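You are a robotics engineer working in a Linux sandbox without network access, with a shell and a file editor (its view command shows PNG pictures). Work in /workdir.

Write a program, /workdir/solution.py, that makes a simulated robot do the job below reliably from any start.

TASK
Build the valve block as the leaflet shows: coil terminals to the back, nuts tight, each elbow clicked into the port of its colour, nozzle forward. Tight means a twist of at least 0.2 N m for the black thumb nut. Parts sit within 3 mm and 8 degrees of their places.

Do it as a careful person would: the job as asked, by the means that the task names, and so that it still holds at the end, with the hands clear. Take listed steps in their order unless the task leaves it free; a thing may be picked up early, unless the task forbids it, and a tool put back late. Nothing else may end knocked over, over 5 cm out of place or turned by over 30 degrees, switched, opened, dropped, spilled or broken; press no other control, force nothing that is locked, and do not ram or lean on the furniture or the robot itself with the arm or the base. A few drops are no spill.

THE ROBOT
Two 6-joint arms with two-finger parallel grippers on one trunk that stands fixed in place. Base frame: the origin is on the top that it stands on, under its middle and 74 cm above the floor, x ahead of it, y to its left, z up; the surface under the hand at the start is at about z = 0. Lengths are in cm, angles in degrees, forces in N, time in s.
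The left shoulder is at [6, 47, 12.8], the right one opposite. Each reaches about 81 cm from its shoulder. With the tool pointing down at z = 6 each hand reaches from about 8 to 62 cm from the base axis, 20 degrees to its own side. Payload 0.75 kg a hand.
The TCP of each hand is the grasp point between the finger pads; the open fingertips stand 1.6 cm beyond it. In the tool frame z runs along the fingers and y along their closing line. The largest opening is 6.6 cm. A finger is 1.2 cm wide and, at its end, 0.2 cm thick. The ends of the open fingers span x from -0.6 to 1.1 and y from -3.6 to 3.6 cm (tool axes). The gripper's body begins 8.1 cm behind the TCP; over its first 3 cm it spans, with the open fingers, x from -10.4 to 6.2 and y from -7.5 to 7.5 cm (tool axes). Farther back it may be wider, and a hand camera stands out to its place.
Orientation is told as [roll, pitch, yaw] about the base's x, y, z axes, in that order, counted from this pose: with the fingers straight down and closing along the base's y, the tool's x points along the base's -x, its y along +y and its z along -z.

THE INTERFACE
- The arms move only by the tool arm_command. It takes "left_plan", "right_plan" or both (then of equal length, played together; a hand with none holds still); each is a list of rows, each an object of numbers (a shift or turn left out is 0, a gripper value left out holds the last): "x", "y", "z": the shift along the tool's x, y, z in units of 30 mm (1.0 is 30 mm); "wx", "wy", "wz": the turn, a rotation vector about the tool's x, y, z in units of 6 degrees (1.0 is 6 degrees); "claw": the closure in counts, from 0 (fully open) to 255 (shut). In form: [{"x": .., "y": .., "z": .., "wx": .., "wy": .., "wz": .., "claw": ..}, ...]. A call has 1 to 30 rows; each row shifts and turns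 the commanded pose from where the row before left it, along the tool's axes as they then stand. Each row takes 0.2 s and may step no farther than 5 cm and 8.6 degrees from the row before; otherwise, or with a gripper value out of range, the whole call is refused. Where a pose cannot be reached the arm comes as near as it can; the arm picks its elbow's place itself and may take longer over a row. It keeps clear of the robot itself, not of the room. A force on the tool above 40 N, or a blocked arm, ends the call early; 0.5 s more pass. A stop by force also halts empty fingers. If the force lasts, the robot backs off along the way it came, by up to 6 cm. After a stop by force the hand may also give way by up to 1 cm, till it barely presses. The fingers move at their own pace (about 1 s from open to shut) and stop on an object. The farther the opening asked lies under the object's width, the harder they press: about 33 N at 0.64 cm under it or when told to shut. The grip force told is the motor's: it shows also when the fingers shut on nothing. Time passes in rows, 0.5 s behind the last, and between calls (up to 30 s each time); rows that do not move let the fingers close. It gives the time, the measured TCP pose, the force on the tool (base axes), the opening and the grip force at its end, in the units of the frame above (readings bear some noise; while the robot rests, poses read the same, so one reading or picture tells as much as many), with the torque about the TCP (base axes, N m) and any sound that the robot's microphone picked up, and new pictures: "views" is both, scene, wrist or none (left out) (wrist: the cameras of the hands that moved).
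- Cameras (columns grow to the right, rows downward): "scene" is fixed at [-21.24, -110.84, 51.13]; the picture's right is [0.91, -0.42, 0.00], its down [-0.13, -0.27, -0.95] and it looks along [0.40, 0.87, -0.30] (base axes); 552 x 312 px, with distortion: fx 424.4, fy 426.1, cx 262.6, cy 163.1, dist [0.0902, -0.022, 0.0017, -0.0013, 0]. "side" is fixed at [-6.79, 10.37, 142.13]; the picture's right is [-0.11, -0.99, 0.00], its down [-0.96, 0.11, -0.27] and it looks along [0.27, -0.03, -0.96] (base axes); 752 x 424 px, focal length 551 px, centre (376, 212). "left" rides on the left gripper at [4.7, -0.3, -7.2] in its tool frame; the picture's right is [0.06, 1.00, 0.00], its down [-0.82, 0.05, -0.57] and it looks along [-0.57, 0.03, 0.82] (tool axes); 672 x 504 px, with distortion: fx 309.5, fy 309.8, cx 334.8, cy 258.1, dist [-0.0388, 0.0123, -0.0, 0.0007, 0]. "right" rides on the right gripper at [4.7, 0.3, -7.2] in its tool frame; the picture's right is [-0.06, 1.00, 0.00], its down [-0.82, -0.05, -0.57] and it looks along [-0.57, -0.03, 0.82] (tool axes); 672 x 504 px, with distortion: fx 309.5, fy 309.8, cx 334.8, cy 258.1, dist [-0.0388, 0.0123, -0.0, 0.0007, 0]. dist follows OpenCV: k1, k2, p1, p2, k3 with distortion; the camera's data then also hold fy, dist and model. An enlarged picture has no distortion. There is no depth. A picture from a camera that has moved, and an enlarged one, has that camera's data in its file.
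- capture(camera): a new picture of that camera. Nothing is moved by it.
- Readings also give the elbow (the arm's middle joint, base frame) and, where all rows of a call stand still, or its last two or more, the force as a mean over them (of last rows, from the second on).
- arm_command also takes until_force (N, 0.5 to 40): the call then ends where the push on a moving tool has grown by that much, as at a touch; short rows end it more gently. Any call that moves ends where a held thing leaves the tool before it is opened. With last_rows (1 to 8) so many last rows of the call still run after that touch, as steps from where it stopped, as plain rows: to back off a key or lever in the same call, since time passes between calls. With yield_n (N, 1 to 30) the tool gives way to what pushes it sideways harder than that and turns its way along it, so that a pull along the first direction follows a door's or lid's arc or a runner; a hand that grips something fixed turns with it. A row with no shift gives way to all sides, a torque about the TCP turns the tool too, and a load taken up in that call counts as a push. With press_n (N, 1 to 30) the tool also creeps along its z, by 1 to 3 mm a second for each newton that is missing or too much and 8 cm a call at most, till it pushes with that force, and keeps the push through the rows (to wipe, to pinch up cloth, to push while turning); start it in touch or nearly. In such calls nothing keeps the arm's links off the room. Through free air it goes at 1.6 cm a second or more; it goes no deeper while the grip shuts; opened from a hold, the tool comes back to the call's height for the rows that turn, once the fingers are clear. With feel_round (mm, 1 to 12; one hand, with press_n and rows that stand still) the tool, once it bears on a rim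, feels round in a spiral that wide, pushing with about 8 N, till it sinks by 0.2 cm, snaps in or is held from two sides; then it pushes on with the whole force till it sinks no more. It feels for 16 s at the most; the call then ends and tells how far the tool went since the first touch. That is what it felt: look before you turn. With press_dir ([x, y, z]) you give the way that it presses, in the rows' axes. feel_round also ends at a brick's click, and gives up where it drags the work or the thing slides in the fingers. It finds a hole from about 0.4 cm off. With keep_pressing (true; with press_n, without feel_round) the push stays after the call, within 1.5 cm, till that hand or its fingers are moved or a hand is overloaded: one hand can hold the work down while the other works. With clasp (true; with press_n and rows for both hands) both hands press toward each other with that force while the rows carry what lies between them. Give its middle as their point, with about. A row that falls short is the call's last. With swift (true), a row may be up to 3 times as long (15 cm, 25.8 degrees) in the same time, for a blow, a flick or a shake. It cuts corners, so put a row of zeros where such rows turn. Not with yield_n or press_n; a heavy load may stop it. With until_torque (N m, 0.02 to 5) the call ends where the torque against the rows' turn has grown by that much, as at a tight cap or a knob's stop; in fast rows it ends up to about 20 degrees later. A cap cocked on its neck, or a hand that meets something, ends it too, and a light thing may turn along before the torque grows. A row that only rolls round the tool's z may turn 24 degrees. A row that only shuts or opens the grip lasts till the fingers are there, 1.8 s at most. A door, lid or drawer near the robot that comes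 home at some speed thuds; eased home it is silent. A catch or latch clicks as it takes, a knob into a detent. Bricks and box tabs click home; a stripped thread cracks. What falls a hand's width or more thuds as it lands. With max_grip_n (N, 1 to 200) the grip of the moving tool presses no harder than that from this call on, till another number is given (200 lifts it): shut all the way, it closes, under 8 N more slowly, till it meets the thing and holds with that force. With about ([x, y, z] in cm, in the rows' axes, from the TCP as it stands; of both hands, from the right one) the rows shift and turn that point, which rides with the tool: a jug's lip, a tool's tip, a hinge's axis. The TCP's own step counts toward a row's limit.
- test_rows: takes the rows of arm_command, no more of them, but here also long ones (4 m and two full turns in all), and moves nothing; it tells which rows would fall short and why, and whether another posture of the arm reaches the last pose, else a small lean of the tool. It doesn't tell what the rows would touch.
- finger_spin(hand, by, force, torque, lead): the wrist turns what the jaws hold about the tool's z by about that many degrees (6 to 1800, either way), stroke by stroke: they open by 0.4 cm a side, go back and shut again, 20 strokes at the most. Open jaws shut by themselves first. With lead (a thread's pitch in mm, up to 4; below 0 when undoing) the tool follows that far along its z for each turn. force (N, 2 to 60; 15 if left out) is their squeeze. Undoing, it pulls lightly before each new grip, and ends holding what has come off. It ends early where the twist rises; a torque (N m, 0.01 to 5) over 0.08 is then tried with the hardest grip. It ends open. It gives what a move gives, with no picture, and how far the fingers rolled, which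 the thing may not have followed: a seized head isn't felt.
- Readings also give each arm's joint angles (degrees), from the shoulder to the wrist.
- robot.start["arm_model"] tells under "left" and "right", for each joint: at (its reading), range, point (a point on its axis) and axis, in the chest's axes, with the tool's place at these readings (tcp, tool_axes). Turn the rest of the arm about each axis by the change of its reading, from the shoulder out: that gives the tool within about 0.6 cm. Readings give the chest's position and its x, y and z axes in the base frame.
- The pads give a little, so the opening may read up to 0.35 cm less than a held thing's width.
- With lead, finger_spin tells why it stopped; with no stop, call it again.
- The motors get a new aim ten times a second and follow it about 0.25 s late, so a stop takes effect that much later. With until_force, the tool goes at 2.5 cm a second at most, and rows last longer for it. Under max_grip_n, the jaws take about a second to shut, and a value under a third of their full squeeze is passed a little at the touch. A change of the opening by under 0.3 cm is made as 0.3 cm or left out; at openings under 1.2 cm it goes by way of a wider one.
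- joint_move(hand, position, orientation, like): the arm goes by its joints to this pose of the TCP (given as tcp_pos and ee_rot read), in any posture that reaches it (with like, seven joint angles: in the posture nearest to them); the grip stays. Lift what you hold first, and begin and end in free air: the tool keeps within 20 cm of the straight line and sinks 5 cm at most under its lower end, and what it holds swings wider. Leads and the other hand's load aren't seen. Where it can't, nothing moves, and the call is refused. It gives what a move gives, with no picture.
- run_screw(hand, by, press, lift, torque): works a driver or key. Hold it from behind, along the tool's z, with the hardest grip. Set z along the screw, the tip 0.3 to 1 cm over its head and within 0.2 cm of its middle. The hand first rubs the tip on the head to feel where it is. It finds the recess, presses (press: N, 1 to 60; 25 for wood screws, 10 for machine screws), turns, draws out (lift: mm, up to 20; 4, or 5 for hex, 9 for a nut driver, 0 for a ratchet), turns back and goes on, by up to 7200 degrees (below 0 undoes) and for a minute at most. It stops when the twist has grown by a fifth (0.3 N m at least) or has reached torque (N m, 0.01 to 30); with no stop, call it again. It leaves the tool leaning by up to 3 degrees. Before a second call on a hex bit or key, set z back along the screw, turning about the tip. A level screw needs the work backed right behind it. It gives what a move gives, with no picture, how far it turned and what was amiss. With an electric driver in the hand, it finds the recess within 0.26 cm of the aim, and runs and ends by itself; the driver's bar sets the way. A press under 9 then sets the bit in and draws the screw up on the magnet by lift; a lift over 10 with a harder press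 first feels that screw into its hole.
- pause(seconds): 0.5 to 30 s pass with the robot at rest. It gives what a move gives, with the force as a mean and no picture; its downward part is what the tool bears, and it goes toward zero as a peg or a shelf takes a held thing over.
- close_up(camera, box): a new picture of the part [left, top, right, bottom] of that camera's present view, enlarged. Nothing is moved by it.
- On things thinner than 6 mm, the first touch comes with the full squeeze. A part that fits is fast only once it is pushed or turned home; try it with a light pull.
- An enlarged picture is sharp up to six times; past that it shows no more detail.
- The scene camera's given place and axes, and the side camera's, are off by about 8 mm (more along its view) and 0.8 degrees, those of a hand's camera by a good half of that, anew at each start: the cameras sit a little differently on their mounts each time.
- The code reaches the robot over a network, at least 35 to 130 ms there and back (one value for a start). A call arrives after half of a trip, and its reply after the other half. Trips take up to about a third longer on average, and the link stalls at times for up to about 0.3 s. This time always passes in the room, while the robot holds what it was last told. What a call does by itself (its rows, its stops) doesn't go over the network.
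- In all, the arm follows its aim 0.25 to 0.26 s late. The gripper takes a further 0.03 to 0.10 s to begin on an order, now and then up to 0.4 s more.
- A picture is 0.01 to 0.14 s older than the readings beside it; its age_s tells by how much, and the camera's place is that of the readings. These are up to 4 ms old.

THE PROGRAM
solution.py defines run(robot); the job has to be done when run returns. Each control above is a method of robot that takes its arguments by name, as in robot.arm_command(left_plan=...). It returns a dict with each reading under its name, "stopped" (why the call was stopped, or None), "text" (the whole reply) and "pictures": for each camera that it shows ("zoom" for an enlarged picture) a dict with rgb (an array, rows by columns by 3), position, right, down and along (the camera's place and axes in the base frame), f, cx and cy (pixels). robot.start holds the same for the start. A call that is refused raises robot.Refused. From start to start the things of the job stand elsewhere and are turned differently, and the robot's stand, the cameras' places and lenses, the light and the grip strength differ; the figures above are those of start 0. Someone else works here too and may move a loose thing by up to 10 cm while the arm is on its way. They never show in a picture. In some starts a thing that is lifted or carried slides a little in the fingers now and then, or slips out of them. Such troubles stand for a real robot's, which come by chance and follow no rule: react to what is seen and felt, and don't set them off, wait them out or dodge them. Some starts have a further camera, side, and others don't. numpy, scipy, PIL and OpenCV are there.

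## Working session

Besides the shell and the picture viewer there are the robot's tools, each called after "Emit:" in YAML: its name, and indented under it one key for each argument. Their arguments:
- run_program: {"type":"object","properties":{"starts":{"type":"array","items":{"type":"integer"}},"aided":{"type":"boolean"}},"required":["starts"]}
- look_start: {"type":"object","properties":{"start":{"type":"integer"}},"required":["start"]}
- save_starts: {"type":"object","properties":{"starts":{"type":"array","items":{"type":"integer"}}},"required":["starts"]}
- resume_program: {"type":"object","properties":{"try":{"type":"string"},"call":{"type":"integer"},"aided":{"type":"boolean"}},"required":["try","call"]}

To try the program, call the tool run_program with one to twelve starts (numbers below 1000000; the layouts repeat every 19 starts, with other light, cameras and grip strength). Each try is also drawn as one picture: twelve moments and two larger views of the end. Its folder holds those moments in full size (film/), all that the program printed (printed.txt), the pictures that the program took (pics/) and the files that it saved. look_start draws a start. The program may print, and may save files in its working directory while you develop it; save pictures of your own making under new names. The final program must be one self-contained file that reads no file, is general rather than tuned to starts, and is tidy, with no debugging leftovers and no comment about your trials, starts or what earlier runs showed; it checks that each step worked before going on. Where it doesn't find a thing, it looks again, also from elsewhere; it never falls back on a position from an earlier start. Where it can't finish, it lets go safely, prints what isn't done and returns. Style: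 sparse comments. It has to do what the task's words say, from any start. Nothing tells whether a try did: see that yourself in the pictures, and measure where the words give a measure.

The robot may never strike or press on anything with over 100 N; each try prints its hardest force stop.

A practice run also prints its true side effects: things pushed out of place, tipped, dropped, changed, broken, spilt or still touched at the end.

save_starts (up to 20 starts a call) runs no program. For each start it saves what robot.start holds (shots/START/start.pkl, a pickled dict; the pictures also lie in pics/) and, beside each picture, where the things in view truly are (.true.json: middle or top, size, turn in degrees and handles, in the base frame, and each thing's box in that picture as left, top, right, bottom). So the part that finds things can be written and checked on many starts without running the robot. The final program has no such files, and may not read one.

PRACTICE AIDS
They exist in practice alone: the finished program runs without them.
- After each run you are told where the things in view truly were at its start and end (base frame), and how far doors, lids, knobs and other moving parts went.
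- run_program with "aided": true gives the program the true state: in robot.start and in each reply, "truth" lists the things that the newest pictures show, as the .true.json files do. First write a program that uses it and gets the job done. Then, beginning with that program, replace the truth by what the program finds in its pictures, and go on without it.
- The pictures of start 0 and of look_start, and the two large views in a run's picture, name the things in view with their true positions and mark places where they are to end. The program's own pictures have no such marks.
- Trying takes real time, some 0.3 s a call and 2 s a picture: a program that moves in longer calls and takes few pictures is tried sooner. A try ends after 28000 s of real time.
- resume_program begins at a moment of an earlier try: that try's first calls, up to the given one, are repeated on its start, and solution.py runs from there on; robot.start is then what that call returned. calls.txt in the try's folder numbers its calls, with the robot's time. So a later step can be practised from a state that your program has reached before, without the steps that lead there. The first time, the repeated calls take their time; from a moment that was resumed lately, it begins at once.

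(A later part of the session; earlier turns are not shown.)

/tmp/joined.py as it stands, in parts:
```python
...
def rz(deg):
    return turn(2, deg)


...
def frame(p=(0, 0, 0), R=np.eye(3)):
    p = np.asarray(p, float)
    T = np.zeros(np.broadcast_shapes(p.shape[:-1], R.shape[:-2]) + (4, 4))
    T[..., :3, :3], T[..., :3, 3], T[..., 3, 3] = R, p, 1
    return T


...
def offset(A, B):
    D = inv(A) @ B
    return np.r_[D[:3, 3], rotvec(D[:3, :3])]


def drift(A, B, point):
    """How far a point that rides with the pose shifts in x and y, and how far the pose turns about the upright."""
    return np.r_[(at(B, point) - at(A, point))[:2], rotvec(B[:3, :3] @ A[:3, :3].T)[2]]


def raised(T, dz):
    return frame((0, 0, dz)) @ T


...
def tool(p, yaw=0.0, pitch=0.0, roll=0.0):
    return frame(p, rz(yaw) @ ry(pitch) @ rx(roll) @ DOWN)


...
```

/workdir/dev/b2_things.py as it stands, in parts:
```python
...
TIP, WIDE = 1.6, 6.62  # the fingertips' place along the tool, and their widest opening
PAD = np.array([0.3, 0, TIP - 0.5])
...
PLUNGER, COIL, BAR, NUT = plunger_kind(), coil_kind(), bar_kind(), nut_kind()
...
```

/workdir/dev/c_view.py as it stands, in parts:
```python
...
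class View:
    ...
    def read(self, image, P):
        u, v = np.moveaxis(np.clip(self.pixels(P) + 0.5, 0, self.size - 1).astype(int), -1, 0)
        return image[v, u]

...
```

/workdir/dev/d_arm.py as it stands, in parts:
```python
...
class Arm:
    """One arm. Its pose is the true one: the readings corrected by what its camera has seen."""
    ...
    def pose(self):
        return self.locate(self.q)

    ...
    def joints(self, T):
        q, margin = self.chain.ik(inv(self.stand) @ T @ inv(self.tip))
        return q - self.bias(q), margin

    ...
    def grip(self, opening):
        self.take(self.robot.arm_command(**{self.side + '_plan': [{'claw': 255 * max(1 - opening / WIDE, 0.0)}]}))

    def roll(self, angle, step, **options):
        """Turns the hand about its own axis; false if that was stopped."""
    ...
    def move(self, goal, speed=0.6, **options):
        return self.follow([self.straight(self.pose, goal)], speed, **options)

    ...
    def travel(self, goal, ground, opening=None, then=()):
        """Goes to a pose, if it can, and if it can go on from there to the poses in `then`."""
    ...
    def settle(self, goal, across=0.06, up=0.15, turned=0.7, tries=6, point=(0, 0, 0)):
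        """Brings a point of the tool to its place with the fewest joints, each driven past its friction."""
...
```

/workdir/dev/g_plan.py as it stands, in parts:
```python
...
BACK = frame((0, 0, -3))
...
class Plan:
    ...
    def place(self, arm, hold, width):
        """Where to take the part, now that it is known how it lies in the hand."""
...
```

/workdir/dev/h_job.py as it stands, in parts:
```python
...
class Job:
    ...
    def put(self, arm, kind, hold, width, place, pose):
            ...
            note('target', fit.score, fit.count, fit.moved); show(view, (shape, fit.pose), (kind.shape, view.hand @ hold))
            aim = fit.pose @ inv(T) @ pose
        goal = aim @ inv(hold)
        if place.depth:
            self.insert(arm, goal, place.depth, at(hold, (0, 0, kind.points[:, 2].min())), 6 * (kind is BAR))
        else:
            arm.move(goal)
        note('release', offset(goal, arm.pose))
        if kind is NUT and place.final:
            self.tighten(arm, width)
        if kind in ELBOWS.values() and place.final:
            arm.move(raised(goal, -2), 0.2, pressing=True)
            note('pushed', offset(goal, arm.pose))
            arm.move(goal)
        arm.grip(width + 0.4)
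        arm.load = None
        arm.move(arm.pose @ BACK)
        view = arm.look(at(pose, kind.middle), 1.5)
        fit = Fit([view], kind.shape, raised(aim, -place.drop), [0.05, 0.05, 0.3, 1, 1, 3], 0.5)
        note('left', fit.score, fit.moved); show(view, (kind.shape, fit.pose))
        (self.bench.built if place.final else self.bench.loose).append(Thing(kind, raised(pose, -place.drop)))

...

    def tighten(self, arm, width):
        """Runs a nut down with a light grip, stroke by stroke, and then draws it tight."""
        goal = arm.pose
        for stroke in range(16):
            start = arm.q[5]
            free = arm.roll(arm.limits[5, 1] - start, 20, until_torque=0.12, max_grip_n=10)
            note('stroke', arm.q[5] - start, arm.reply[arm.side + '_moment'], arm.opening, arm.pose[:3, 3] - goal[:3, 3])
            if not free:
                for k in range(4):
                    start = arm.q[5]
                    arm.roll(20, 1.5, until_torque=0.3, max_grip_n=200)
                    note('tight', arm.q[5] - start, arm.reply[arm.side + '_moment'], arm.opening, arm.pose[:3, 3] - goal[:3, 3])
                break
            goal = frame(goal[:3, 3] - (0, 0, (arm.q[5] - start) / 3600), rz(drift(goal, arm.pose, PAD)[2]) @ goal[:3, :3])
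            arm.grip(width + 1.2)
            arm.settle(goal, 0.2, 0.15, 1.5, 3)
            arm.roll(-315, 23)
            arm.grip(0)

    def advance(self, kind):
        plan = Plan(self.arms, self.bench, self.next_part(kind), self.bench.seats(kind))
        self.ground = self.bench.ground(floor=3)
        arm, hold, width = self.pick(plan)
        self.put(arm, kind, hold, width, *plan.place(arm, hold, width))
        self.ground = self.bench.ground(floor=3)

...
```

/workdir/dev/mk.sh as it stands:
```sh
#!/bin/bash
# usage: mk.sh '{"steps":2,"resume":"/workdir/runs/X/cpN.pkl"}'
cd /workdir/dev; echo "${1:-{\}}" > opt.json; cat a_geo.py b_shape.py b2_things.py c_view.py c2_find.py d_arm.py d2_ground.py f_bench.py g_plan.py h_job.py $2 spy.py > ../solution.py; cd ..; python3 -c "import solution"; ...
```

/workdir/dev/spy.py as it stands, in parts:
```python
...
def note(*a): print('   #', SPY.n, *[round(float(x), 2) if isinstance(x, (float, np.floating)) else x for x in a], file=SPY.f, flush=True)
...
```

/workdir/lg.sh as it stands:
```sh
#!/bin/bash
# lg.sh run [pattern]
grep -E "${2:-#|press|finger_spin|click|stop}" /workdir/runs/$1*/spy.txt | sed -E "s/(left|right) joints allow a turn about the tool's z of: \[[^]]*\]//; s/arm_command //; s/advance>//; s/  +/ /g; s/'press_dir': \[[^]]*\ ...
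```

```bash
cd /workdir; ./lg.sh 028 '#|roll|tighten' 260 | tail -70; ls runs/028*; ls shots | tr '\n' ' '
```

```text
 # 302 === checkpoint nut
 # 306 inspect nut [ 31.31 -26.29 0.75] 0.85 [0.68] [0] [ 0.05 0.06 -0.12 -0.08 0.15 8.49]
 # 308 pick right cost 1.22 tilt 0.17
 # 309 hover 0.59 [-0.05 -0.06 0.16 -0.45 0.34 0.1 ]
 # 310 near part [-0.11 0.02 0.04 -0.17 -0.63 0.08]
 # 311 at part [-0.04 0.03 0.21 -0.16 -0.13 0.09]
 # 314 gripped [-0.06 0.03 -0.04 -0.06 -0.43 0.09] 2.64 2.6
 # 316 in hand 0.51 [-0.04 0. 0.03 -0.12 0.16 -0.06]
 # 319 in hand 0.56 [-0. -0. 0. 0.07 -0.21 0.03]
 # 320 target 0.97 55 [ 0.03 -0.03 0.01 0.01 0. -0.04]
 # 324 INSERTED 0: 0.0 0.0 -0.04 -6.9; 0: -0.3 0.2 -0.05 -11.5; -0.15
 # 324 release [-0.02 0.03 0.15 -0.2 0.18 0.05]
325 489.9 put>tighten>roll {'right_plan': 10, 'until_torque': 0.12, 'max_grip_n': 10} [31.93, -9.71, 9.31] [0.2, 0.0, -113.7] [-1.9, -1.3, 9.6] 2.67 
 # 325 stroke 180.33 [-0.12, 0.08, 0.07] 2.67 [ 0.05 -0.16 -0.09]
326 491.7 put>tighten>grip {'right_plan': 1} [31.95, -9.66, 9.31] [0.2, 0.2, -114.0] [1.8, 2.1, 0.3] 3.78 
327 495.1 put>tighten>roll {'right_plan': 14} [31.96, -9.72, 8.72] [0.3, 0.0, -159.8] [-1.4, -2.4, -0.3] 3.78 
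328 496.7 put>tighten>grip {'right_plan': 1} [31.94, -9.65, 8.72] [0.1, 0.0, -159.7] [-1.6, -1.2, 1.4] 2.7 
329 502.1 put>tighten>roll {'right_plan': 16, 'until_torque': 0.12, 'max_grip_n': 10} [31.95, -9.66, 8.64] [0.1, -0.2, -114.0] [-0.6, -1.0, 0.5] 2.7 
 # 329 stroke 314.32 [0.06, -0.05, 0.12] 2.7 [ 0.07 -0.1 -0.71]
330 503.0 put>tighten>grip {'right_plan': 1} [31.93, -9.69, 8.64] [0.1, -0.3, -114.1] [-0.9, -1.4, -0.3] 3.78 
331 504.0 put>tighten>settle>play {'right_plan': 2} [31.94, -9.38, 9.74] [1.0, -0.7, -113.7] [-2.0, -2.4, -1.4] 3.78 
332 504.9 put>tighten>settle>play {'right_plan': 2} [32.03, -9.19, 9.55] [1.1, -0.1, -114.1] [2.2, 2.3, 0.0] 3.78 
333 505.9 put>tighten>settle>play {'right_plan': 2} [31.8, -9.66, 9.4] [0.5, -1.2, -113.6] [2.0, 2.6, 0.9] 3.78 
334 509.2 put>tighten>roll {'right_plan': 14} [31.78, -9.9, 9.24] [1.4, -0.8, -159.6] [0.3, 1.3, 0.4] 3.78 
335 510.8 put>tighten>grip {'right_plan': 1} [31.71, -9.72, 9.22] [1.2, -0.6, -158.9] [0.4, 1.7, 0.4] 2.7 
336 515.4 put>tighten>roll {'right_plan': 16, 'until_torque': 0.12, 'max_grip_n': 10} [31.84, -9.78, 9.22] [0.4, -1.2, -113.1] [1.5, 1.1, 0.1] 2.67 
 # 336 stroke 314.01 [0.12, -0.08, 0.08] 2.67 [-0.04 -0.22 -0.04]
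337 516.3 put>tighten>grip {'right_plan': 1} [31.76, -9.89, 9.24] [0.4, -1.6, -113.4] [-1.5, -0.4, -0.4] 3.78 
338 517.3 put>tighten>settle>play {'right_plan': 2} [31.97, -9.58, 9.22] [0.6, -0.6, -113.3] [0.3, 0.0, -0.5] 3.78 
339 520.6 put>tighten>roll {'right_plan': 14} [31.95, -9.52, 9.29] [0.6, -0.1, -158.6] [0.4, 0.5, 0.3] 3.78 
340 522.2 put>tighten>grip {'right_plan': 1} [32.06, -9.52, 9.28] [0.6, 0.1, -158.1] [0.3, 1.1, -0.1] 2.67 
341 526.0 put>tighten>roll {'right_plan': 16, 'until_torque': 0.12, 'max_grip_n': 10} [31.96, -9.48, 9.25] [0.5, -0.3, -113.6] [1.7, 0.3, 0.2] 2.67 
 # 341 stroke 315.63 [0.13, 0.1, 0.09] 2.67 [0.08 0.07 0.07]
342 527.0 put>tighten>grip {'right_plan': 1} [31.94, -9.52, 9.26] [0.5, -0.4, -114.0] [0.6, 0.1, -0.9] 3.78 
343 527.9 put>tighten>settle>play {'right_plan': 2} [31.95, -9.5, 9.26] [0.5, -0.3, -113.4] [0.6, 1.8, 0.7] 3.78 
344 528.9 put>tighten>settle>play {'right_plan': 2} [31.94, -9.49, 9.1] [0.5, -0.2, -113.4] [2.3, 2.2, 0.9] 3.78 
345 532.2 put>tighten>roll {'right_plan': 14} [31.86, -9.64, 8.99] [0.7, 0.1, -159.7] [0.8, 0.9, -0.3] 3.78 
346 533.8 put>tighten>grip {'right_plan': 1} [31.86, -9.64, 9.0] [0.8, 0.0, -158.8] [1.9, 1.4, -0.4] 2.67 
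347 539.1 put>tighten>roll {'right_plan': 16, 'until_torque': 0.12, 'max_grip_n': 10} [31.88, -9.66, 8.94] [0.6, -0.5, -113.6] [1.0, 0.9, -0.5] 2.67 
 # 347 stroke 314.78 [-0.02, -0.09, 0.08] 2.67 [-0. -0.1 -0.15]
348 540.1 put>tighten>grip {'right_plan': 1} [31.88, -9.67, 8.94] [0.6, -0.5, -114.0] [1.2, 0.8, -0.2] 3.78 
349 543.5 put>tighten>roll {'right_plan': 14} [31.89, -9.63, 8.96] [0.7, 0.2, -159.9] [1.2, 1.5, -0.5] 3.78 
350 545.2 put>tighten>grip {'right_plan': 1} [31.88, -9.63, 8.96] [0.7, 0.2, -159.4] [0.6, 2.2, 0.2] 2.67 
351 551.0 put>tighten>roll {'right_plan': 16, 'until_torque': 0.12, 'max_grip_n': 10} [31.88, -9.65, 8.89] [0.5, -0.5, -113.2] [-1.0, -2.1, -0.2] 2.67 
 # 351 stroke 313.71 [0.08, 0.02, 0.05] 2.67 [-0. -0.09 -0.11]
352 551.9 put>tighten>grip {'right_plan': 1} [31.88, -9.66, 8.89] [0.5, -0.5, -113.5] [-0.9, -1.3, -1.3] 3.78 
353 555.3 put>tighten>roll {'right_plan': 14} [31.87, -9.66, 8.91] [0.7, 0.0, -159.6] [0.3, 0.5, -0.4] 3.78 
354 556.8 put>tighten>grip {'right_plan': 1} [31.86, -9.66, 8.92] [0.7, 0.0, -159.3] [1.6, 2.4, 0.3] 2.7 
355 562.3 put>tighten>roll {'right_plan': 16, 'until_torque': 0.12, 'max_grip_n': 10} [31.89, -9.68, 8.86] [0.6, -0.5, -113.2] [1.3, 1.5, 1.1] 2.67 
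 # 355 stroke 313.94 [0.08, 0.04, 0.08] 2.67 [ 0.01 -0.12 -0.05]
356 563.2 put>tighten>grip {'right_plan': 1} [31.86, -9.69, 8.87] [0.6, -0.6, -113.5] [0.3, 1.2, -1.5] 3.78 
357 566.6 put>tighten>roll {'right_plan': 14} [31.87, -9.69, 8.9] [0.9, 0.0, -159.5] [-0.3, 0.6, -0.7] 3.78 
358 568.1 put>tighten>grip {'right_plan': 1} [31.87, -9.64, 8.94] [0.8, 0.1, -159.1] [2.3, 2.3, 0.1] 2.7 
359 573.9 put>tighten>roll {'right_plan': 16, 'until_torque': 0.12, 'max_grip_n': 10} [31.51, -8.24, 9.16] [1.6, 1.4, -79.2] [3.5, 3.1, -0.5] 1.46 | stopped in row 16 (right hand): the torque grew by the amount asked; the commanded pose is now the measured one
 # 359 stroke 281.06 [-0.04, 0.04, -0.07] 1.46 [-0.38 1.35 0.34]
360 577.2 put>tighten>roll {'right_plan': 14, 'until_torque': 0.3, 'max_grip_n': 200} [31.51, -8.03, 9.28] [1.2, 2.3, -98.2] [3.3, 5.9, 0.9] 0.0 
 # 360 tight 19.1 [-0.01, -0.02, 0.11] 0.0 [-0.37 1.54 0.46]
361 580.6 put>tighten>roll {'right_plan': 14, 'until_torque': 0.3, 'max_grip_n': 200} [31.46, -8.06, 9.3] [0.3, 2.4, -118.1] [3.5, 4.7, 1.6] 0.0 
 # 361 tight 19.89 [0.02, 0.03, 0.06] 0.0 [-0.41 1.49 0.48]
362 583.9 put>tighten>roll {'right_plan': 14, 'until_torque': 0.3, 'max_grip_n': 200} [31.56, -8.14, 9.31] [-4.8, 2.8, -122.5] [2.1, 8.9, 4.2] 0.0 
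 # 362 tight 0.24 [-0.06, 0.03, -0.02] 0.0 [-0.31 1.41 0.49]
363 587.3 put>tighten>roll {'right_plan': 14, 'until_torque': 0.3, 'max_grip_n': 200} [31.66, -8.27, 9.34] [-9.7, 3.3, -126.9] [-1.2, 13.9, 4.7] 0.0 
 # 363 tight 0.16 [0.0, 0.08, -0.03] 0.0 [-0.2 1.28 0.53]
 # 366 left 0.46 [ 0.08 -0.07 -0.75 0.67 0.63 6.97]
 # 366 === checkpoint nut
calls.txt
cp302.pkl
cp366.pkl
film
film.png
moves.txt
pics
printed.txt
solution.py
spy.txt
v309.jpg
v316.jpg
v319.jpg
v320.jpg
v366.jpg
views.pkl
0 1 10 11 12 13 14 15 16 17 18 2 3 4 5 6 7 8 9 
```

View /workdir/start0/pics/000_side.png

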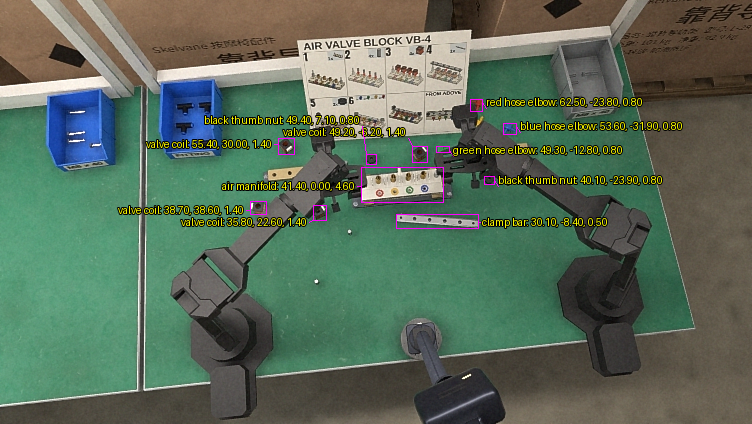

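```bash
cd /workdir/dev; python3 - <<'E'
s=open('h_job.py').read()
a=s.index('    def tighten(self'); b=s.index('    def advance(')
s=s[:a]+'''    def run_down(self, arm, width):
        """Turns a nut down its stud with a light grip, stroke by stroke, till it bears."""
        goal = arm.pose
        for stroke in range(12):
            start = arm.q[5]
            free = arm.roll(arm.limits[5, 1] - start, 12, until_torque=0.1, max_grip_n=10)
            note('stroke', arm.q[5] - start, arm.reply[arm.side + '_moment'], arm.opening, arm.pose[:3, 3] - goal[:3, 3])
            if not free or arm.opening < width - 0.4:
                break
            goal = frame(goal[:3, 3] - (0, 0, (arm.q[5] - start) / 4000), rz(drift(goal, arm.pose, PAD)[2]) @ goal[:3, :3])
            arm.play([arm.joints(goal)[0]])
            arm.grip(width + 1.2)
            arm.settle(goal, 0.2, 0.15, 1.5, 3)
            arm.roll(-315, 23)
            arm.grip(0)

    def draw_tight(self, arm, nut):
        grasps = nut @ NUT.twins @ frame(R=rz(22.5)) @ tool((0, 0, 1.1)) @ frame(-PAD)
        goal = grasps[np.argmin(np.abs(arm.joints(grasps)[0][:, 5] + 40))]
        arm.travel(goal @ BACK, self.ground, 4.2)
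        arm.move(goal, 0.3)
        arm.settle(goal, 0.12, 0.15, 1.5, 3, PAD)
        arm.grip(0)
        for k in range(8):
            start = arm.q[5]
            free = arm.roll(10, 0.5, until_torque=0.3, about=PAD.tolist())
            note('tight', arm.q[5] - start, arm.reply[arm.side + '_moment'], arm.opening, arm.pose[:3, 3] - goal[:3, 3])
            if not free:
                break
        arm.grip(4)
        arm.move(arm.pose @ BACK)

'''+s[b:]
s=s.replace("self.tighten(arm, width)","self.run_down(arm, width)")
s=s.replace("""        (self.bench.built if place.final""","""        if kind is NUT and place.final:
            self.draw_tight(arm, raised(pose, -0.7))
        (self.bench.built if place.final""")
s=s.replace("""            arm.move(raised(goal, -2), 0.2, pressing=True)
            note('pushed', offset(goal, arm.pose))
""","""            for k in range(1, 8):
                arm.move(raised(goal, -0.5 * k), 0.2, pressing=True)
                note('pushed', offset(goal, arm.pose), arm.reply[arm.side + '_force'])
                if 'click' in arm.reply['text']:
                    break
""")
open('h_job.py','w').write(s)
s=open('d_arm.py').read()
s=s.replace("[{'claw': 255 * max(1 - opening / WIDE, 0.0)}]}))","[{'claw': 255 * max(1 - opening / WIDE, 0.0)}]}, max_grip_n=200))")
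open('d_arm.py','w').write(s)
s=open('spy.py').read()
s+='''_play = Arm.play
def play(self, *a, **k):
    r = _play(self, *a, **k)
    if r: print(_js.dumps([self.side, self.q.round(3).tolist(), self.behind.round(3).tolist(), self.reply[self.side + '_force'], self.reply[self.side + '_moment'], self.load is not None]), file=open('forces.txt', 'a'))
    return r
Arm.play = play
'''
open('spy.py','w').write(s)
E
./mk.sh '{"steps":30,"resume":"/workdir/runs/026_start1/cp302.pkl"}'
```

```text
(no output)
```

Emit:
resume_program:
  try: "026_start1"
  call: 302

```text
start 1: the program ran to its end; ended at 1023 s after 290 calls; force stops 1, the hardest at 43 N; side effects: vb elbow1 is still touched; picture: runs/029_start1/film.png
truly, at the start (base frame, cm): valve plunger middle [26.5, 33.8, 1.4], turned -108.0 degrees; valve coil middle [25.3, 18.4, 1.4], turned -55.0 degrees; valve plunger middle [30.5, 39.3, 1.4], turned 126.0 degrees; valve coil middle [31.3, 15.9, 1.4], turned -78.0 degrees; valve plunger middle [15.7, 8.2, 1.4], turned 39.0 degrees; valve coil middle [23.6, 27.7, 1.4], turned 110.0 degrees; valve plunger middle [21.3, 22.9, 1.4], turned 137.0 degrees; valve coil middle [12.1, 33.2, 1.4], turned 133.0 degrees; clamp bar middle [21.4, -1.9, 0.5], turned -97.0 degrees; red hose elbow middle [50.0, -24.5, 0.8], turned -163.0 degrees; yellow hose elbow middle [28.2, -18.5, 0.8], turned 64.0 degrees; green hose elbow middle [29.3, -39.4, 0.8], turned 141.0 degrees; blue hose elbow middle [46.0, -31.2, 0.8], turned 111.0 degrees; black thumb nut middle [31.2, -26.2, 0.8], turned -132.0 degrees; black thumb nut middle [23.0, -22.1, 0.8], turned -179.0 degrees; air manifold middle [31.4, 0.0, 4.6], turned -90.0 degrees
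truly, at the end (base frame, cm): valve coil middle [32.1, -6.0, 4.4], turned -92.0 degrees; valve coil middle [32.1, 2.0, 4.4], turned -91.0 degrees; valve coil middle [32.1, -2.0, 4.4], turned -90.0 degrees; valve coil middle [32.1, 6.0, 4.4], turned -91.0 degrees; clamp bar middle [31.9, 0.0, 6.3], turned -90.0 degrees; red hose elbow middle [27.8, 6.0, 3.3], turned -90.0 degrees; yellow hose elbow middle [27.7, 2.0, 3.6], turned -90.0 degrees; green hose elbow middle [29.3, -39.4, 0.8], turned 141.0 degrees; blue hose elbow middle [46.0, -31.2, 0.8], turned 111.0 degrees; black thumb nut middle [31.9, 9.6, 7.9], turned 55.0 degrees; air manifold middle [31.3, 0.0, 4.6], turned -90.0 degrees; leaflet middle [48.7, 6.9, 13.3], turned -94.0 degrees; air fitting middle [48.2, 52.2, 1.2], turned -94.0 degrees; parts bin middle [55.0, 55.0, 4.3], turned -92.0 degrees
```

```bash
cd /workdir; ./lg.sh 029 '#|click|stop' 250 | grep -v 'roll {' | cut -c1-250
```

```text
 # 302 === checkpoint nut
 # 306 inspect nut [ 31.38 -26.29 0.75] 0.86 [0.68] [0] [-0.01 0.05 -0.12 -0.07 0.25 8.62]
 # 308 pick right cost 1.22 tilt 0.26
 # 309 hover 0.59 [-0.05 -0.05 0.17 -0.39 0.28 -0.2 ]
 # 310 near part [-0.13 -0.08 0.05 0.11 -0.43 0.2 ]
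 # 312 at part [-0.13 -0.04 0.09 -0.08 -0.43 0.01]
 # 313 gripped [-0.13 -0.04 0.09 -0.08 -0.43 0.01] 2.64 2.6
 # 315 in hand 0.53 [-0.17 0. -0.06 -0.12 -0.34 -0.18]
 # 318 in hand 0.59 [ 0. -0. -0. 0.19 -0.07 -0. ]
 # 319 target 0.97 55 [ 0.03 -0.05 0.01 0.01 0. -0.02]
 # 323 INSERTED 0: 0.0 -0.1 -0.11 -7.3; 0: -0.6 0.3 -0.11 -11.3; -0.13
 # 323 release [ 0.01 0.05 0.13 -0.28 0.01 0.11]
 # 324 stroke 180.47 [-0.07, 0.04, 0.08] 2.7 [ 0.15 -0.02 -0.2 ]
 # 329 stroke 313.61 [-0.02, 0.15, 0.08] 2.67 [ 0.04 -0.06 -0.13]
 # 334 stroke 315.31 [0.01, 0.14, 0.08] 2.67 [ 0.04 -0.07 -0.06]
 # 339 stroke 313.83 [0.05, 0.11, 0.08] 2.67 [ 0.09 0.1 -0.01]
 # 344 stroke 314.86 [0.16, -0.02, 0.07] 2.67 [0.07 0. 0.02]
 # 349 stroke 314.49 [0.14, 0.03, 0.09] 2.67 [0.09 0.09 0.1 ]
 # 355 stroke 315.04 [0.02, 0.07, 0.1] 2.7 [ 0.06 -0.03 -0.05]
 # 360 stroke 209.79 [-0.05, -0.02, -0.15] 2.7 [-0.01 0.11 0.08]
 # 363 left 0.38 [-0.06 0.04 -0.72 -0.24 0.04 13.74]
 # 369 tight 9.42 [0.08, 0.1, 0.18] 2.6 [-0.06 0.01 -0.07]
 # 370 tight 9.83 [-0.1, -0.09, 0.28] 2.6 [-0. 0.04 -0.09]
 # 371 tight 9.82 [-0.09, 0.14, 0.4] 2.6 [ 0.07 0.07 -0.09]
 # 372 tight 10.14 [-0.14, -0.13, 0.42] 2.6 [ 0.15 0.06 -0.1 ]
 # 373 tight 9.82 [0.1, -0.13, 0.43] 2.6 [ 0.23 0.06 -0.08]
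 # 374 tight 9.98 [0.16, -0.1, 0.34] 2.64 [ 0.29 0.07 -0.12]
 # 375 tight 10.02 [-0.18, -0.04, 0.34] 2.6 [ 0.36 0.01 -0.14]
 # 376 tight 9.74 [-0.19, -0.01, 0.43] 2.64 [ 0.44 -0.04 -0.14]
 # 378 === checkpoint nut
 # 382 inspect nut [ 23.09 -22.2 0.75] 0.86 [0.69] [0] [ 0.04 0.02 -0.11 0.03 0.17 6.5 ]
 # 384 pick right cost 4.98 tilt 0.17
 # 385 hover 0.72 [-0.01 -0.01 0.08 -0.46 0.18 0.01]
 # 386 near part [-0.05 0.04 0.07 0.13 0.06 -0.1 ]
 # 387 at part [ 0.02 0.14 0.05 -0.16 -0.24 0.01]
 # 388 gripped [ 0.02 0.14 0.05 -0.16 -0.24 0.01] 2.64 2.6
 # 390 in hand 0.68 [-0.08 0.01 -0.14 0.25 -0.11 0.69]
 # 393 in hand 0.65 [ 0.01 0. -0.02 0.15 0.11 0.11]
 # 394 release [ 0.04 -0.06 0.02 -0.05 0.32 0.29]
 # 397 left 0.71 [ 0.06 -0.06 0. -0.36 0.51 -0.61]
 # 397 === checkpoint nut
 # 401 inspect nut [22. -0.09 0.75] 0.85 [0.73] [0] [ 0.07 0.05 -0.13 -0.13 0.16 -0.55]
 # 405 pick left cost 0.73 tilt 0.21
 # 406 hover 0.62 [ 0.02 -0.07 0.2 -0.61 -0. 0.29]
 # 407 near part [ 0.13 -0.09 0.21 -0.14 0.29 -0.27]
 # 409 at part [ 0.1 -0.17 0.04 0.25 0.2 -0.08]
 # 412 gripped [ 0.11 -0.02 0.02 -0.15 0.39 -0.16] 2.64 2.6
 # 414 in hand 0.52 [ 0.05 0.02 0.07 0.3 -1.28 0.26]
 # 417 in hand 0.49 [-0.02 0.01 -0.02 0.28 2.87 0.49]
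 # 418 target 0.97 203 [ 0.01 0.04 -0.02 -0.02 0. -0.15]
 # 426 INSERTED 0: 0.4 -1.2 0.10 -1.3; 1: -0.1 -0.8 0.11 -2.9; 2: -0.8 -0.9 0.10 -6.4; 2: 0.4 0.2 0.00 -8.4; 0.16
 # 426 release [ 0.07 -0.06 -0.15 0.32 -1.45 -0.02]
 # 427 stroke 201.89 [-0.06, 0.11, 0.11] 2.67 [ 0.08 0.22 -0.29]
 # 432 stroke 248.03 [0.05, 0.03, 0.01] 0.0 [0.05 0.03 0.58]
 # 435 left 0.45 [ 0.02 -0.05 -0.24 0.05 0.25 4.32]
 # 442 tight 9.64 [-0.06, -0.01, 0.08] 2.64 [-0.03 -0.12 -0.1 ]
 # 443 tight 9.96 [-0.12, 0.07, 0.12] 2.64 [-0.1 -0.16 -0.11]
 # 444 tight 10.23 [-0.17, 0.1, 0.07] 2.64 [-0.17 -0.19 -0.11]
 # 445 tight 9.83 [-0.07, 0.04, 0.1] 2.64 [-0.25 -0.23 -0.12]
 # 446 tight 10.13 [-0.07, 0.03, 0.08] 2.64 [-0.33 -0.25 -0.12]
 # 447 tight 10.0 [-0.06, 0.03, 0.11] 2.64 [-0.42 -0.23 -0.13]
 # 448 tight 10.02 [-0.07, -0.01, 0.09] 2.64 [-0.51 -0.23 -0.14]
 # 449 tight 9.71 [0.07, 0.3, 0.14] 2.64 [-0.57 -0.16 -0.16]
 # 451 === checkpoint red elbow
 # 457 inspect red elbow [ 50.14 -24.57 0.8 ] 0.83 [0.96 0.24 0.94 0.33 0.67] [0 0 0 0 0] [-0.02 -0.05 0.15 0.06 0.18 -5.29]
 # 459 pick right cost 18.51 tilt 0.19
 # 460 hover 0.98 [-0.01 0. -0.01 0.14 0.2 -0. ]
 # 461 near part [-0.08 -0.02 0.16 -0.26 0.06 0.17]
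 # 462 at part [-0.09 0.03 0.14 -0.26 -0.05 0.19]
 # 463 gripped [-0.09 0.03 0.14 -0.26 -0.05 0.19] 3.19 3.3
 # 465 in hand 0.97 [-0.02 0.01 -0.07 0.08 0.13 0.2 ]
 # 468 in hand 0.96 [-0. 0. 0. 0.04 -0.13 -0.06]
 # 469 release [ 0.07 -0.01 -0.12 -0.19 -0.4 0.65]
 # 472 left 0.94 [-0.02 -0.06 0.1 -0.32 0.83 -0.59]
 # 472 === checkpoint red elbow
 # 476 inspect red elbow [ 27.96 -30.06 0.8 ] 0.86 [0.97 0.23 0.94 0.43 0.29] [0 0 0 0 0] [ 0.04 0.05 0.09 -0.1 0.17 -0.57]
 # 478 pick right cost 12.66 tilt 40.0
 # 479 hover 0.96 [-0.05 -0.11 -0.01 0.17 -0.03 -0.01]
 # 480 near part [ 0.03 -0.07 0.11 0.21 0.32 0.27]
 # 481 at part [-0.01 -0.09 0.05 0.15 0.54 0.6 ]
 # 482 gripped [-0.01 -0.09 0.05 0.15 0.54 0.6 ] 3.1 3.2
 # 484 in hand 0.94 [-0.03 0.01 -0.05 0.17 -0.19 -0. ]
 # 488 in hand 0.93 [-0.01 -0. 0. -0.09 0.21 0.13]
 # 489 target 0.93 291 [-0.07 0.01 0.05 0.26 -0.14 -0.33]
 # 493 INSERTED 0: 0.7 -1.2 -0.07 -8.1; 0: 0.0 0.0 -0.16 -13.0; 0.0
 # 493 release [ 0.13 0.02 -0.13 0.41 -0.83 -0.23]
 # 496 left 0.67 [ 0.07 -0.02 0.04 0.58 0.69 -0.81]
 # 496 === checkpoint red elbow
 # 500 inspect red elbow [ 36.92 -30.16 2.15] 0.86 [0.89 0.44 0.32 0.25 0.27] [0 0 0 0 0] [-0.04 -0.05 0.08 0.02 -0.24 -0.84]
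 # 502 pick right cost 3.46 tilt 10.22
 # 503 hover 0.96 [ 0.04 0.04 0.02 -0.02 0.09 -0. ]
 # 504 near part [ 0.17 -0.03 0.03 0.09 -0.05 0.48]
 # 506 at part [ 0.21 0. 0.15 -0.06 0.24 0.69]
 # 509 gripped [-0.06 -0.01 -0.01 0.05 -0.16 -0.39] 1.49 1.6
 # 511 in hand 0.9 [ 0.1 0.01 0.04 -0.03 0.54 0.31]
 # 514 in hand 0.85 [-0.01 0. -0.02 -0.01 -0.19 -0.05]
 # 515 target 0.97 188 [ 0.04 0.02 0. -0.05 -0.03 -0.13]
 # 520 INSERTED 0: 0.2 0.7 -0.16 -2.1; 0: -0.1 -0.1 -0.18 -6.4; 0: 0.0 0.7 -0.25 -12.4; 0.16
 # 520 release [-0.03 0.04 -0.16 -0.4 0.19 0.33]
 # 521 pushed [-0.02 0.06 -0.15 -0.21 -0.21 -0.26] [-2.5, -6.8, 11.9]
 # 522 pushed [-0.03 0.07 -0.14 -0.09 -0.1 -0.16] [-3.7, -4.2, 18.1]
 # 523 pushed [-0.03 0.07 -0.14 -0.31 -0.21 -0.26] [-3.6, -5.1, 21.5]
 # 524 pushed [-0.02 0.06 -0.12 -0.61 -0.31 -0.25] [-5.0, -6.9, 25.4]
 # 525 pushed [ 0.01 -0. -0.03 -0.86 -0.72 -0.05] [-8.2, -17.9, 26.0]
 # 526 pushed [ 0. 0.01 -0.03 -0.84 -0.72 0.04] [-6.6, -12.6, 35.1]
527 913.4 put>move>follow>follow>play>play {'right_plan': 10} [28.92, 6.04, 5.11] [1.1, -11.9, -0.7] [-1.2, -3.7, -2.8] 1.49 | stops so far: 1, the hardest at 43 N | stopped in row 10 (right hand): the force on the tool passed its limit at 43 N (the 
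 # 527 pushed [ 0.01 -0. -0.03 -1.12 -0.93 0.14] [-1.2, -3.7, -2.8]
528 914.6 put>move>follow>follow>play>play {'right_plan': 3} [28.93, 6.05, 5.11] [0.0, -11.0, -0.2] [-3.7, -8.7, -0.9] 1.49 | stops so far: 1, the hardest at 43 N
529 916.0 put>grip {'right_plan': 1, 'max_grip_n': 200} [28.86, 6.0, 5.08] [-0.2, -10.8, -0.2] [-1.9, -6.4, -1.9] 1.98 | stops so far: 1, the hardest at 43 N
530 917.3 put>move>follow>follow>play>play {'right_plan': 4} [28.22, 5.99, 7.38] [-0.8, -10.6, -0.2] [1.8, 1.5, -1.6] 1.98 | stops so far: 1, the hardest at 43 N
 # 531 left 0.61 [-0. 0. -0.1 1.09 1. 0.64]
 # 531 === checkpoint yellow elbow
533 921.8 next_part>inspect>view>travel>follow>follow>play>play {'right_plan': 18} [29.24, -18.2, 9.95] [0.4, 13.7, 39.5] [0.6, 0.6, 2.0] 6.6 | stops so far: 1, the hardest at 43 N
 # 535 inspect yellow elbow [ 28.37 -18.74 0.8 ] 0.87 [0.98 0.25 0.98 0.28 0.24] [0 0 0 0 0] [-0.08 0.19 0.11 -0.1 0.02 -2.74]
537 932.1 pick>travel>follow>follow>play>play {'right_plan': 26} [29.64, -21.32, 3.92] [0.7, -40.1, 116.4] [1.0, 0.3, 2.0] 4.19 | stops so far: 1, the hardest at 43 N
 # 537 pick right cost 12.56 tilt 39.93
 # 538 hover 0.92 [ 0.05 -0.09 -0.02 -0. 0. -0.12]
539 933.5 pick>move>follow>follow>play>play {'right_plan': 3} [29.18, -20.74, 2.91] [1.4, -39.9, 115.7] [0.8, -0.2, 1.4] 4.19 | stops so far: 1, the hardest at 43 N
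 # 539 near part [ 0.06 0.05 0.22 -0.16 -0.52 0.4 ]
540 935.0 pick>move>follow>follow>play>play {'right_plan': 5} [28.73, -19.92, 1.74] [1.0, -39.5, 116.4] [-0.2, -6.1, 9.2] 4.12 | stops so far: 1, the hardest at 43 N
 # 540 at part [ 0.1 0.07 -0.04 -0.21 -0.11 -0.11]
541 936.0 pick>grip {'right_plan': 1, 'max_grip_n': 200} [28.9, -19.8, 1.71] [0.5, -39.6, 116.4] [0.9, -1.0, 5.3] 3.1 | stops so far: 1, the hardest at 43 N
 # 541 gripped [ 0.1 0.07 -0.04 -0.21 -0.11 -0.11] 3.1 3.2
542 937.4 pick>move>follow>follow>play>play {'right_plan': 4} [28.54, -19.75, 4.52] [1.3, -39.4, 117.0] [0.1, 0.0, -3.9] 3.1 | stops so far: 1, the hardest at 43 N
 # 543 in hand 0.9 [ 0.02 0.01 -0.04 -0.38 -0.02 0.88]
545 944.2 put>travel>follow>follow>play>play {'right_plan': 30} [35.15, -24.6, 7.39] [34.0, 34.5, -8.3] [-4.6, -0.7, 0.6] 3.1 | stops so far: 1, the hardest at 43 N
546 947.8 put>travel>follow>follow>play>play {'right_plan': 15} [37.26, -26.52, 6.13] [-0.8, 49.5, -60.3] [1.8, -0.3, 1.7] 3.1 | stops so far: 1, the hardest at 43 N
 # 547 in hand 0.92 [ 0.02 0. -0.01 -0.24 -0.11 0.15]
 # 548 target 0.92 262 [ 0.01 -0.04 0.03 -0.19 -0.05 -0.12]
549 949.6 put>insert>move>follow>follow>play>play {'right_plan': 4} [37.18, -26.64, 5.23] [-1.1, 49.5, -60.2] [-0.7, 0.0, 1.2] 3.1 | stops so far: 1, the hardest at 43 N
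550 950.8 put>insert>nudge>play>play {'right_plan': 3} [37.17, -26.64, 5.05] [-1.1, 49.4, -60.2] [-0.3, -0.2, 1.9] 3.1 | stops so far: 1, the hardest at 43 N
551 951.9 put>insert>nudge>play>play {'right_plan': 3} [37.18, -26.65, 3.91] [-0.5, 49.6, -59.7] [1.0, 0.3, 2.7] 3.1 | stops so far: 1, the hardest at 43 N
552 953.1 put>insert>nudge>play>play {'right_plan': 3} [37.18, -26.64, 3.4] [0.0, 50.1, -59.4] [-1.3, -3.2, 9.8] 3.1 | stops so far: 1, the hardest at 43 N
 # 552 INSERTED 0: 0.4 -0.3 -0.09 -7.6; 0: 0.1 0.4 -0.18 -12.5; 0.05
 # 552 release [-0.02 0.02 -0.06 -0.51 0.75 -0.32]
553 954.9 put>grip {'right_plan': 1, 'max_grip_n': 200} [37.19, -26.65, 3.41] [0.0, 50.1, -59.4] [-1.0, -0.5, 0.4] 3.6 | stops so far: 1, the hardest at 43 N
554 956.2 put>move>follow>follow>play>play {'right_plan': 4} [38.26, -28.59, 5.2] [-0.8, 50.3, -60.1] [0.2, 0.3, -2.6] 3.6 | stops so far: 1, the hardest at 43 N
 # 555 left 0.89 [ 0.02 0.03 0.02 -0.14 0.12 -0.04]
 # 555 === checkpoint yellow elbow
557 961.7 next_part>inspect>view>travel>follow>follow>play>play {'right_plan': 23} [37.76, -25.78, 10.84] [-1.1, 15.3, 18.8] [0.2, 0.3, -1.3] 6.6 | stops so far: 1, the hardest at 43 N
 # 559 inspect yellow elbow [ 36.93 -25.76 2.15] 0.91 [0.94 0.37 0.42 0.28 0.32] [0 0 0 0 0] [-0. 0.02 0.09 -0.05 0.08 -0.01]
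561 964.8 pick>travel>follow>follow>play>play {'right_plan': 6} [37.84, -25.2, 7.04] [-0.3, -0.2, 29.8] [4.2, 2.6, 0.2] 3.38 | stops so far: 1, the hardest at 43 N
 # 561 pick right cost 1.23 tilt 0.1
 # 562 hover 0.98 [-0.06 -0.04 0.02 -0.11 0.08 0.01]
563 966.1 pick>move>follow>follow>play>play {'right_plan': 3} [37.78, -25.16, 5.8] [-0.5, -0.4, 29.9] [0.8, 0.3, 1.4] 3.38 | stops so far: 1, the hardest at 43 N
 # 563 near part [ 0. -0. -0.09 0.05 -0.48 -0.36]
564 967.7 pick>move>follow>follow>play>play {'right_plan': 5} [37.75, -25.19, 3.98] [-0.5, 0.2, 29.4] [-0.4, 0.2, 1.5] 3.38 | stops so far: 1, the hardest at 43 N
 # 564 at part [ 0.03 -0.01 0.03 0.06 0.13 0.15]
565 968.9 pick>grip {'right_plan': 1, 'max_grip_n': 200} [37.75, -25.19, 3.9] [-0.5, 0.3, 29.3] [-0.3, -0.4, 5.3] 1.49 | stops so far: 1, the hardest at 43 N
 # 565 gripped [ 0.03 -0.01 0.03 0.06 0.13 0.15] 1.49 1.6
566 970.2 pick>move>follow>follow>play>play {'right_plan': 4} [37.6, -25.24, 6.76] [-0.4, 0.6, 29.4] [0.0, 0.8, -3.2] 1.49 | stops so far: 1, the hardest at 43 N
 # 567 in hand 0.96 [-0.02 0.01 -0.05 -0.08 -0.07 0.75]
569 976.5 put>travel>follow>follow>play>play {'right_plan': 27} [29.18, 1.92, 7.45] [-0.9, -0.8, 0.3] [0.7, 1.6, 1.2] 1.49 | stops so far: 1, the hardest at 43 N
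 # 570 in hand 0.79 [ 0. -0. 0.07 -0.05 2. -0.01]
 # 571 target 0.98 167 [ 0.01 0.02 -0. -0.1 0.01 -0.13]
572 978.4 put>insert>move>follow>follow>play>play {'right_plan': 4} [28.94, 2.03, 6.35] [-1.0, -2.2, 0.0] [4.1, 8.7, -0.6] 1.49 | stops so far: 1, the hardest at 43 N
573 979.6 put>insert>nudge>play>play {'right_plan': 3} [28.86, 1.96, 6.36] [-1.2, -2.1, 0.0] [3.8, 6.4, -1.4] 1.49 | stops so far: 1, the hardest at 43 N
574 980.7 put>insert>nudge>play>play {'right_plan': 3} [28.85, 2.22, 6.29] [-0.5, -2.4, 0.0] [2.0, 6.2, 0.7] 1.49 | stops so far: 1, the hardest at 43 N
575 981.9 put>insert>nudge>play>play {'right_plan': 3} [28.8, 2.07, 5.96] [-0.8, -2.4, 0.0] [3.5, 7.5, -0.4] 1.49 | stops so far: 1, the hardest at 43 N
576 983.1 put>insert>nudge>play>play {'right_plan': 3} [28.8, 2.06, 5.43] [-0.5, -2.5, 0.0] [0.9, 2.1, 1.2] 1.49 | stops so far: 1, the hardest at 43 N
577 984.2 put>insert>nudge>play>play {'right_plan': 3} [28.8, 2.06, 5.42] [-0.5, -2.5, 0.0] [0.8, 2.2, 1.9] 1.49 | stops so far: 1, the hardest at 43 N
578 989.6 put>insert>stir>play>play {'right_plan': 24} [28.8, 2.07, 5.35] [-0.5, -2.6, -0.4] [-0.2, -2.5, -0.9] 1.49 | stops so far: 1, the hardest at 43 N
579 990.8 put>insert>nudge>play>play {'right_plan': 3} [28.8, 2.07, 5.35] [-0.5, -2.6, -0.4] [-0.8, -3.2, 0.7] 1.49 | stops so far: 1, the hardest at 43 N
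580 991.9 put>insert>nudge>play>play {'right_plan': 3} [28.8, 2.07, 5.36] [-0.5, -2.6, -0.2] [-1.3, -2.2, -0.4] 1.49 | stops so far: 1, the hardest at 43 N
581 997.3 put>insert>stir>play>play {'right_plan': 24} [28.8, 2.03, 5.39] [-0.6, -2.3, -0.3] [-1.4, -2.5, -0.3] 1.49 | stops so far: 1, the hardest at 43 N
582 998.5 put>insert>nudge>play>play {'right_plan': 3} [28.8, 2.04, 5.39] [-0.6, -2.3, -0.3] [-0.3, -1.9, 0.2] 1.49 | stops so far: 1, the hardest at 43 N
583 999.6 put>insert>nudge>play>play {'right_plan': 3} [28.79, 2.02, 5.4] [-0.7, -2.4, -0.2] [-2.5, -4.2, -1.6] 1.49 | stops so far: 1, the hardest at 43 N
584 1005.0 put>insert>stir>play>play {'right_plan': 24} [28.76, 2.0, 5.3] [-0.7, -2.4, 0.1] [-1.6, -1.6, -0.7] 1.49 | stops so far: 1, the hardest at 43 N
585 1006.2 put>insert>nudge>play>play {'right_plan': 3} [28.8, 1.99, 5.39] [-0.7, -2.4, 0.1] [-2.4, -4.3, -1.2] 1.49 | stops so far: 1, the hardest at 43 N
586 1007.4 put>insert>nudge>play>play {'right_plan': 3} [28.8, 2.01, 5.38] [-0.6, -2.4, 0.1] [0.6, 2.2, 1.7] 1.49 | stops so far: 1, the hardest at 43 N
587 1012.8 put>insert>stir>play>play {'right_plan': 24} [28.84, 2.07, 5.28] [-0.3, -2.3, 0.0] [-0.7, -0.9, 0.1] 1.49 | stops so far: 1, the hardest at 43 N
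588 1013.9 put>insert>nudge>play>play {'right_plan': 3} [28.84, 2.07, 5.29] [-0.4, -2.3, 0.0] [-0.7, -2.1, -0.9] 1.49 | stops so far: 1, the hardest at 43 N
589 1015.1 put>insert>nudge>play>play {'right_plan': 3} [28.84, 2.07, 5.29] [-0.4, -2.3, 0.0] [0.3, -1.9, -0.8] 1.49 | stops so far: 1, the hardest at 43 N
590 1020.5 put>insert>stir>play>play {'right_plan': 24} [28.81, 2.01, 5.25] [-0.5, -2.2, -0.1] [-1.9, -4.0, -2.0] 1.49 | stops so far: 1, the hardest at 43 N
591 1021.6 put>insert>nudge>play>play {'right_plan': 3} [28.78, 2.0, 5.33] [-0.6, -2.2, -0.1] [-2.7, -6.4, -1.2] 1.49 | stops so far: 1, the hardest at 43 N
592 1022.8 put>insert>nudge>play>play {'right_plan': 3} [28.79, 2.03, 5.3] [-0.5, -2.2, -0.1] [-0.9, 0.0, 0.7] 1.49 | stops so far: 1, the hardest at 43 N
 # 592 STUCK 0: -0.2 1.8 0.10 -0.6; 1: -0.7 0.2 0.08 -4.0; 1: 0.1 0.1 0.08 -9.3; 1: 0.1 0.1 0.08 -9.4; 2: 0.1 0.2 -0.32 -10.1; 3: 0.1 0.2 -0.12 -10.0; 4: -0.0 -0.1 -0.22 -9.6; 5: -0.1 -0.4 -0.12 -9.6; 6: 0.0 -0.7 0.18 -9.7; 7: 0.0 -0.5 0.18 -9.8; 8: 
```

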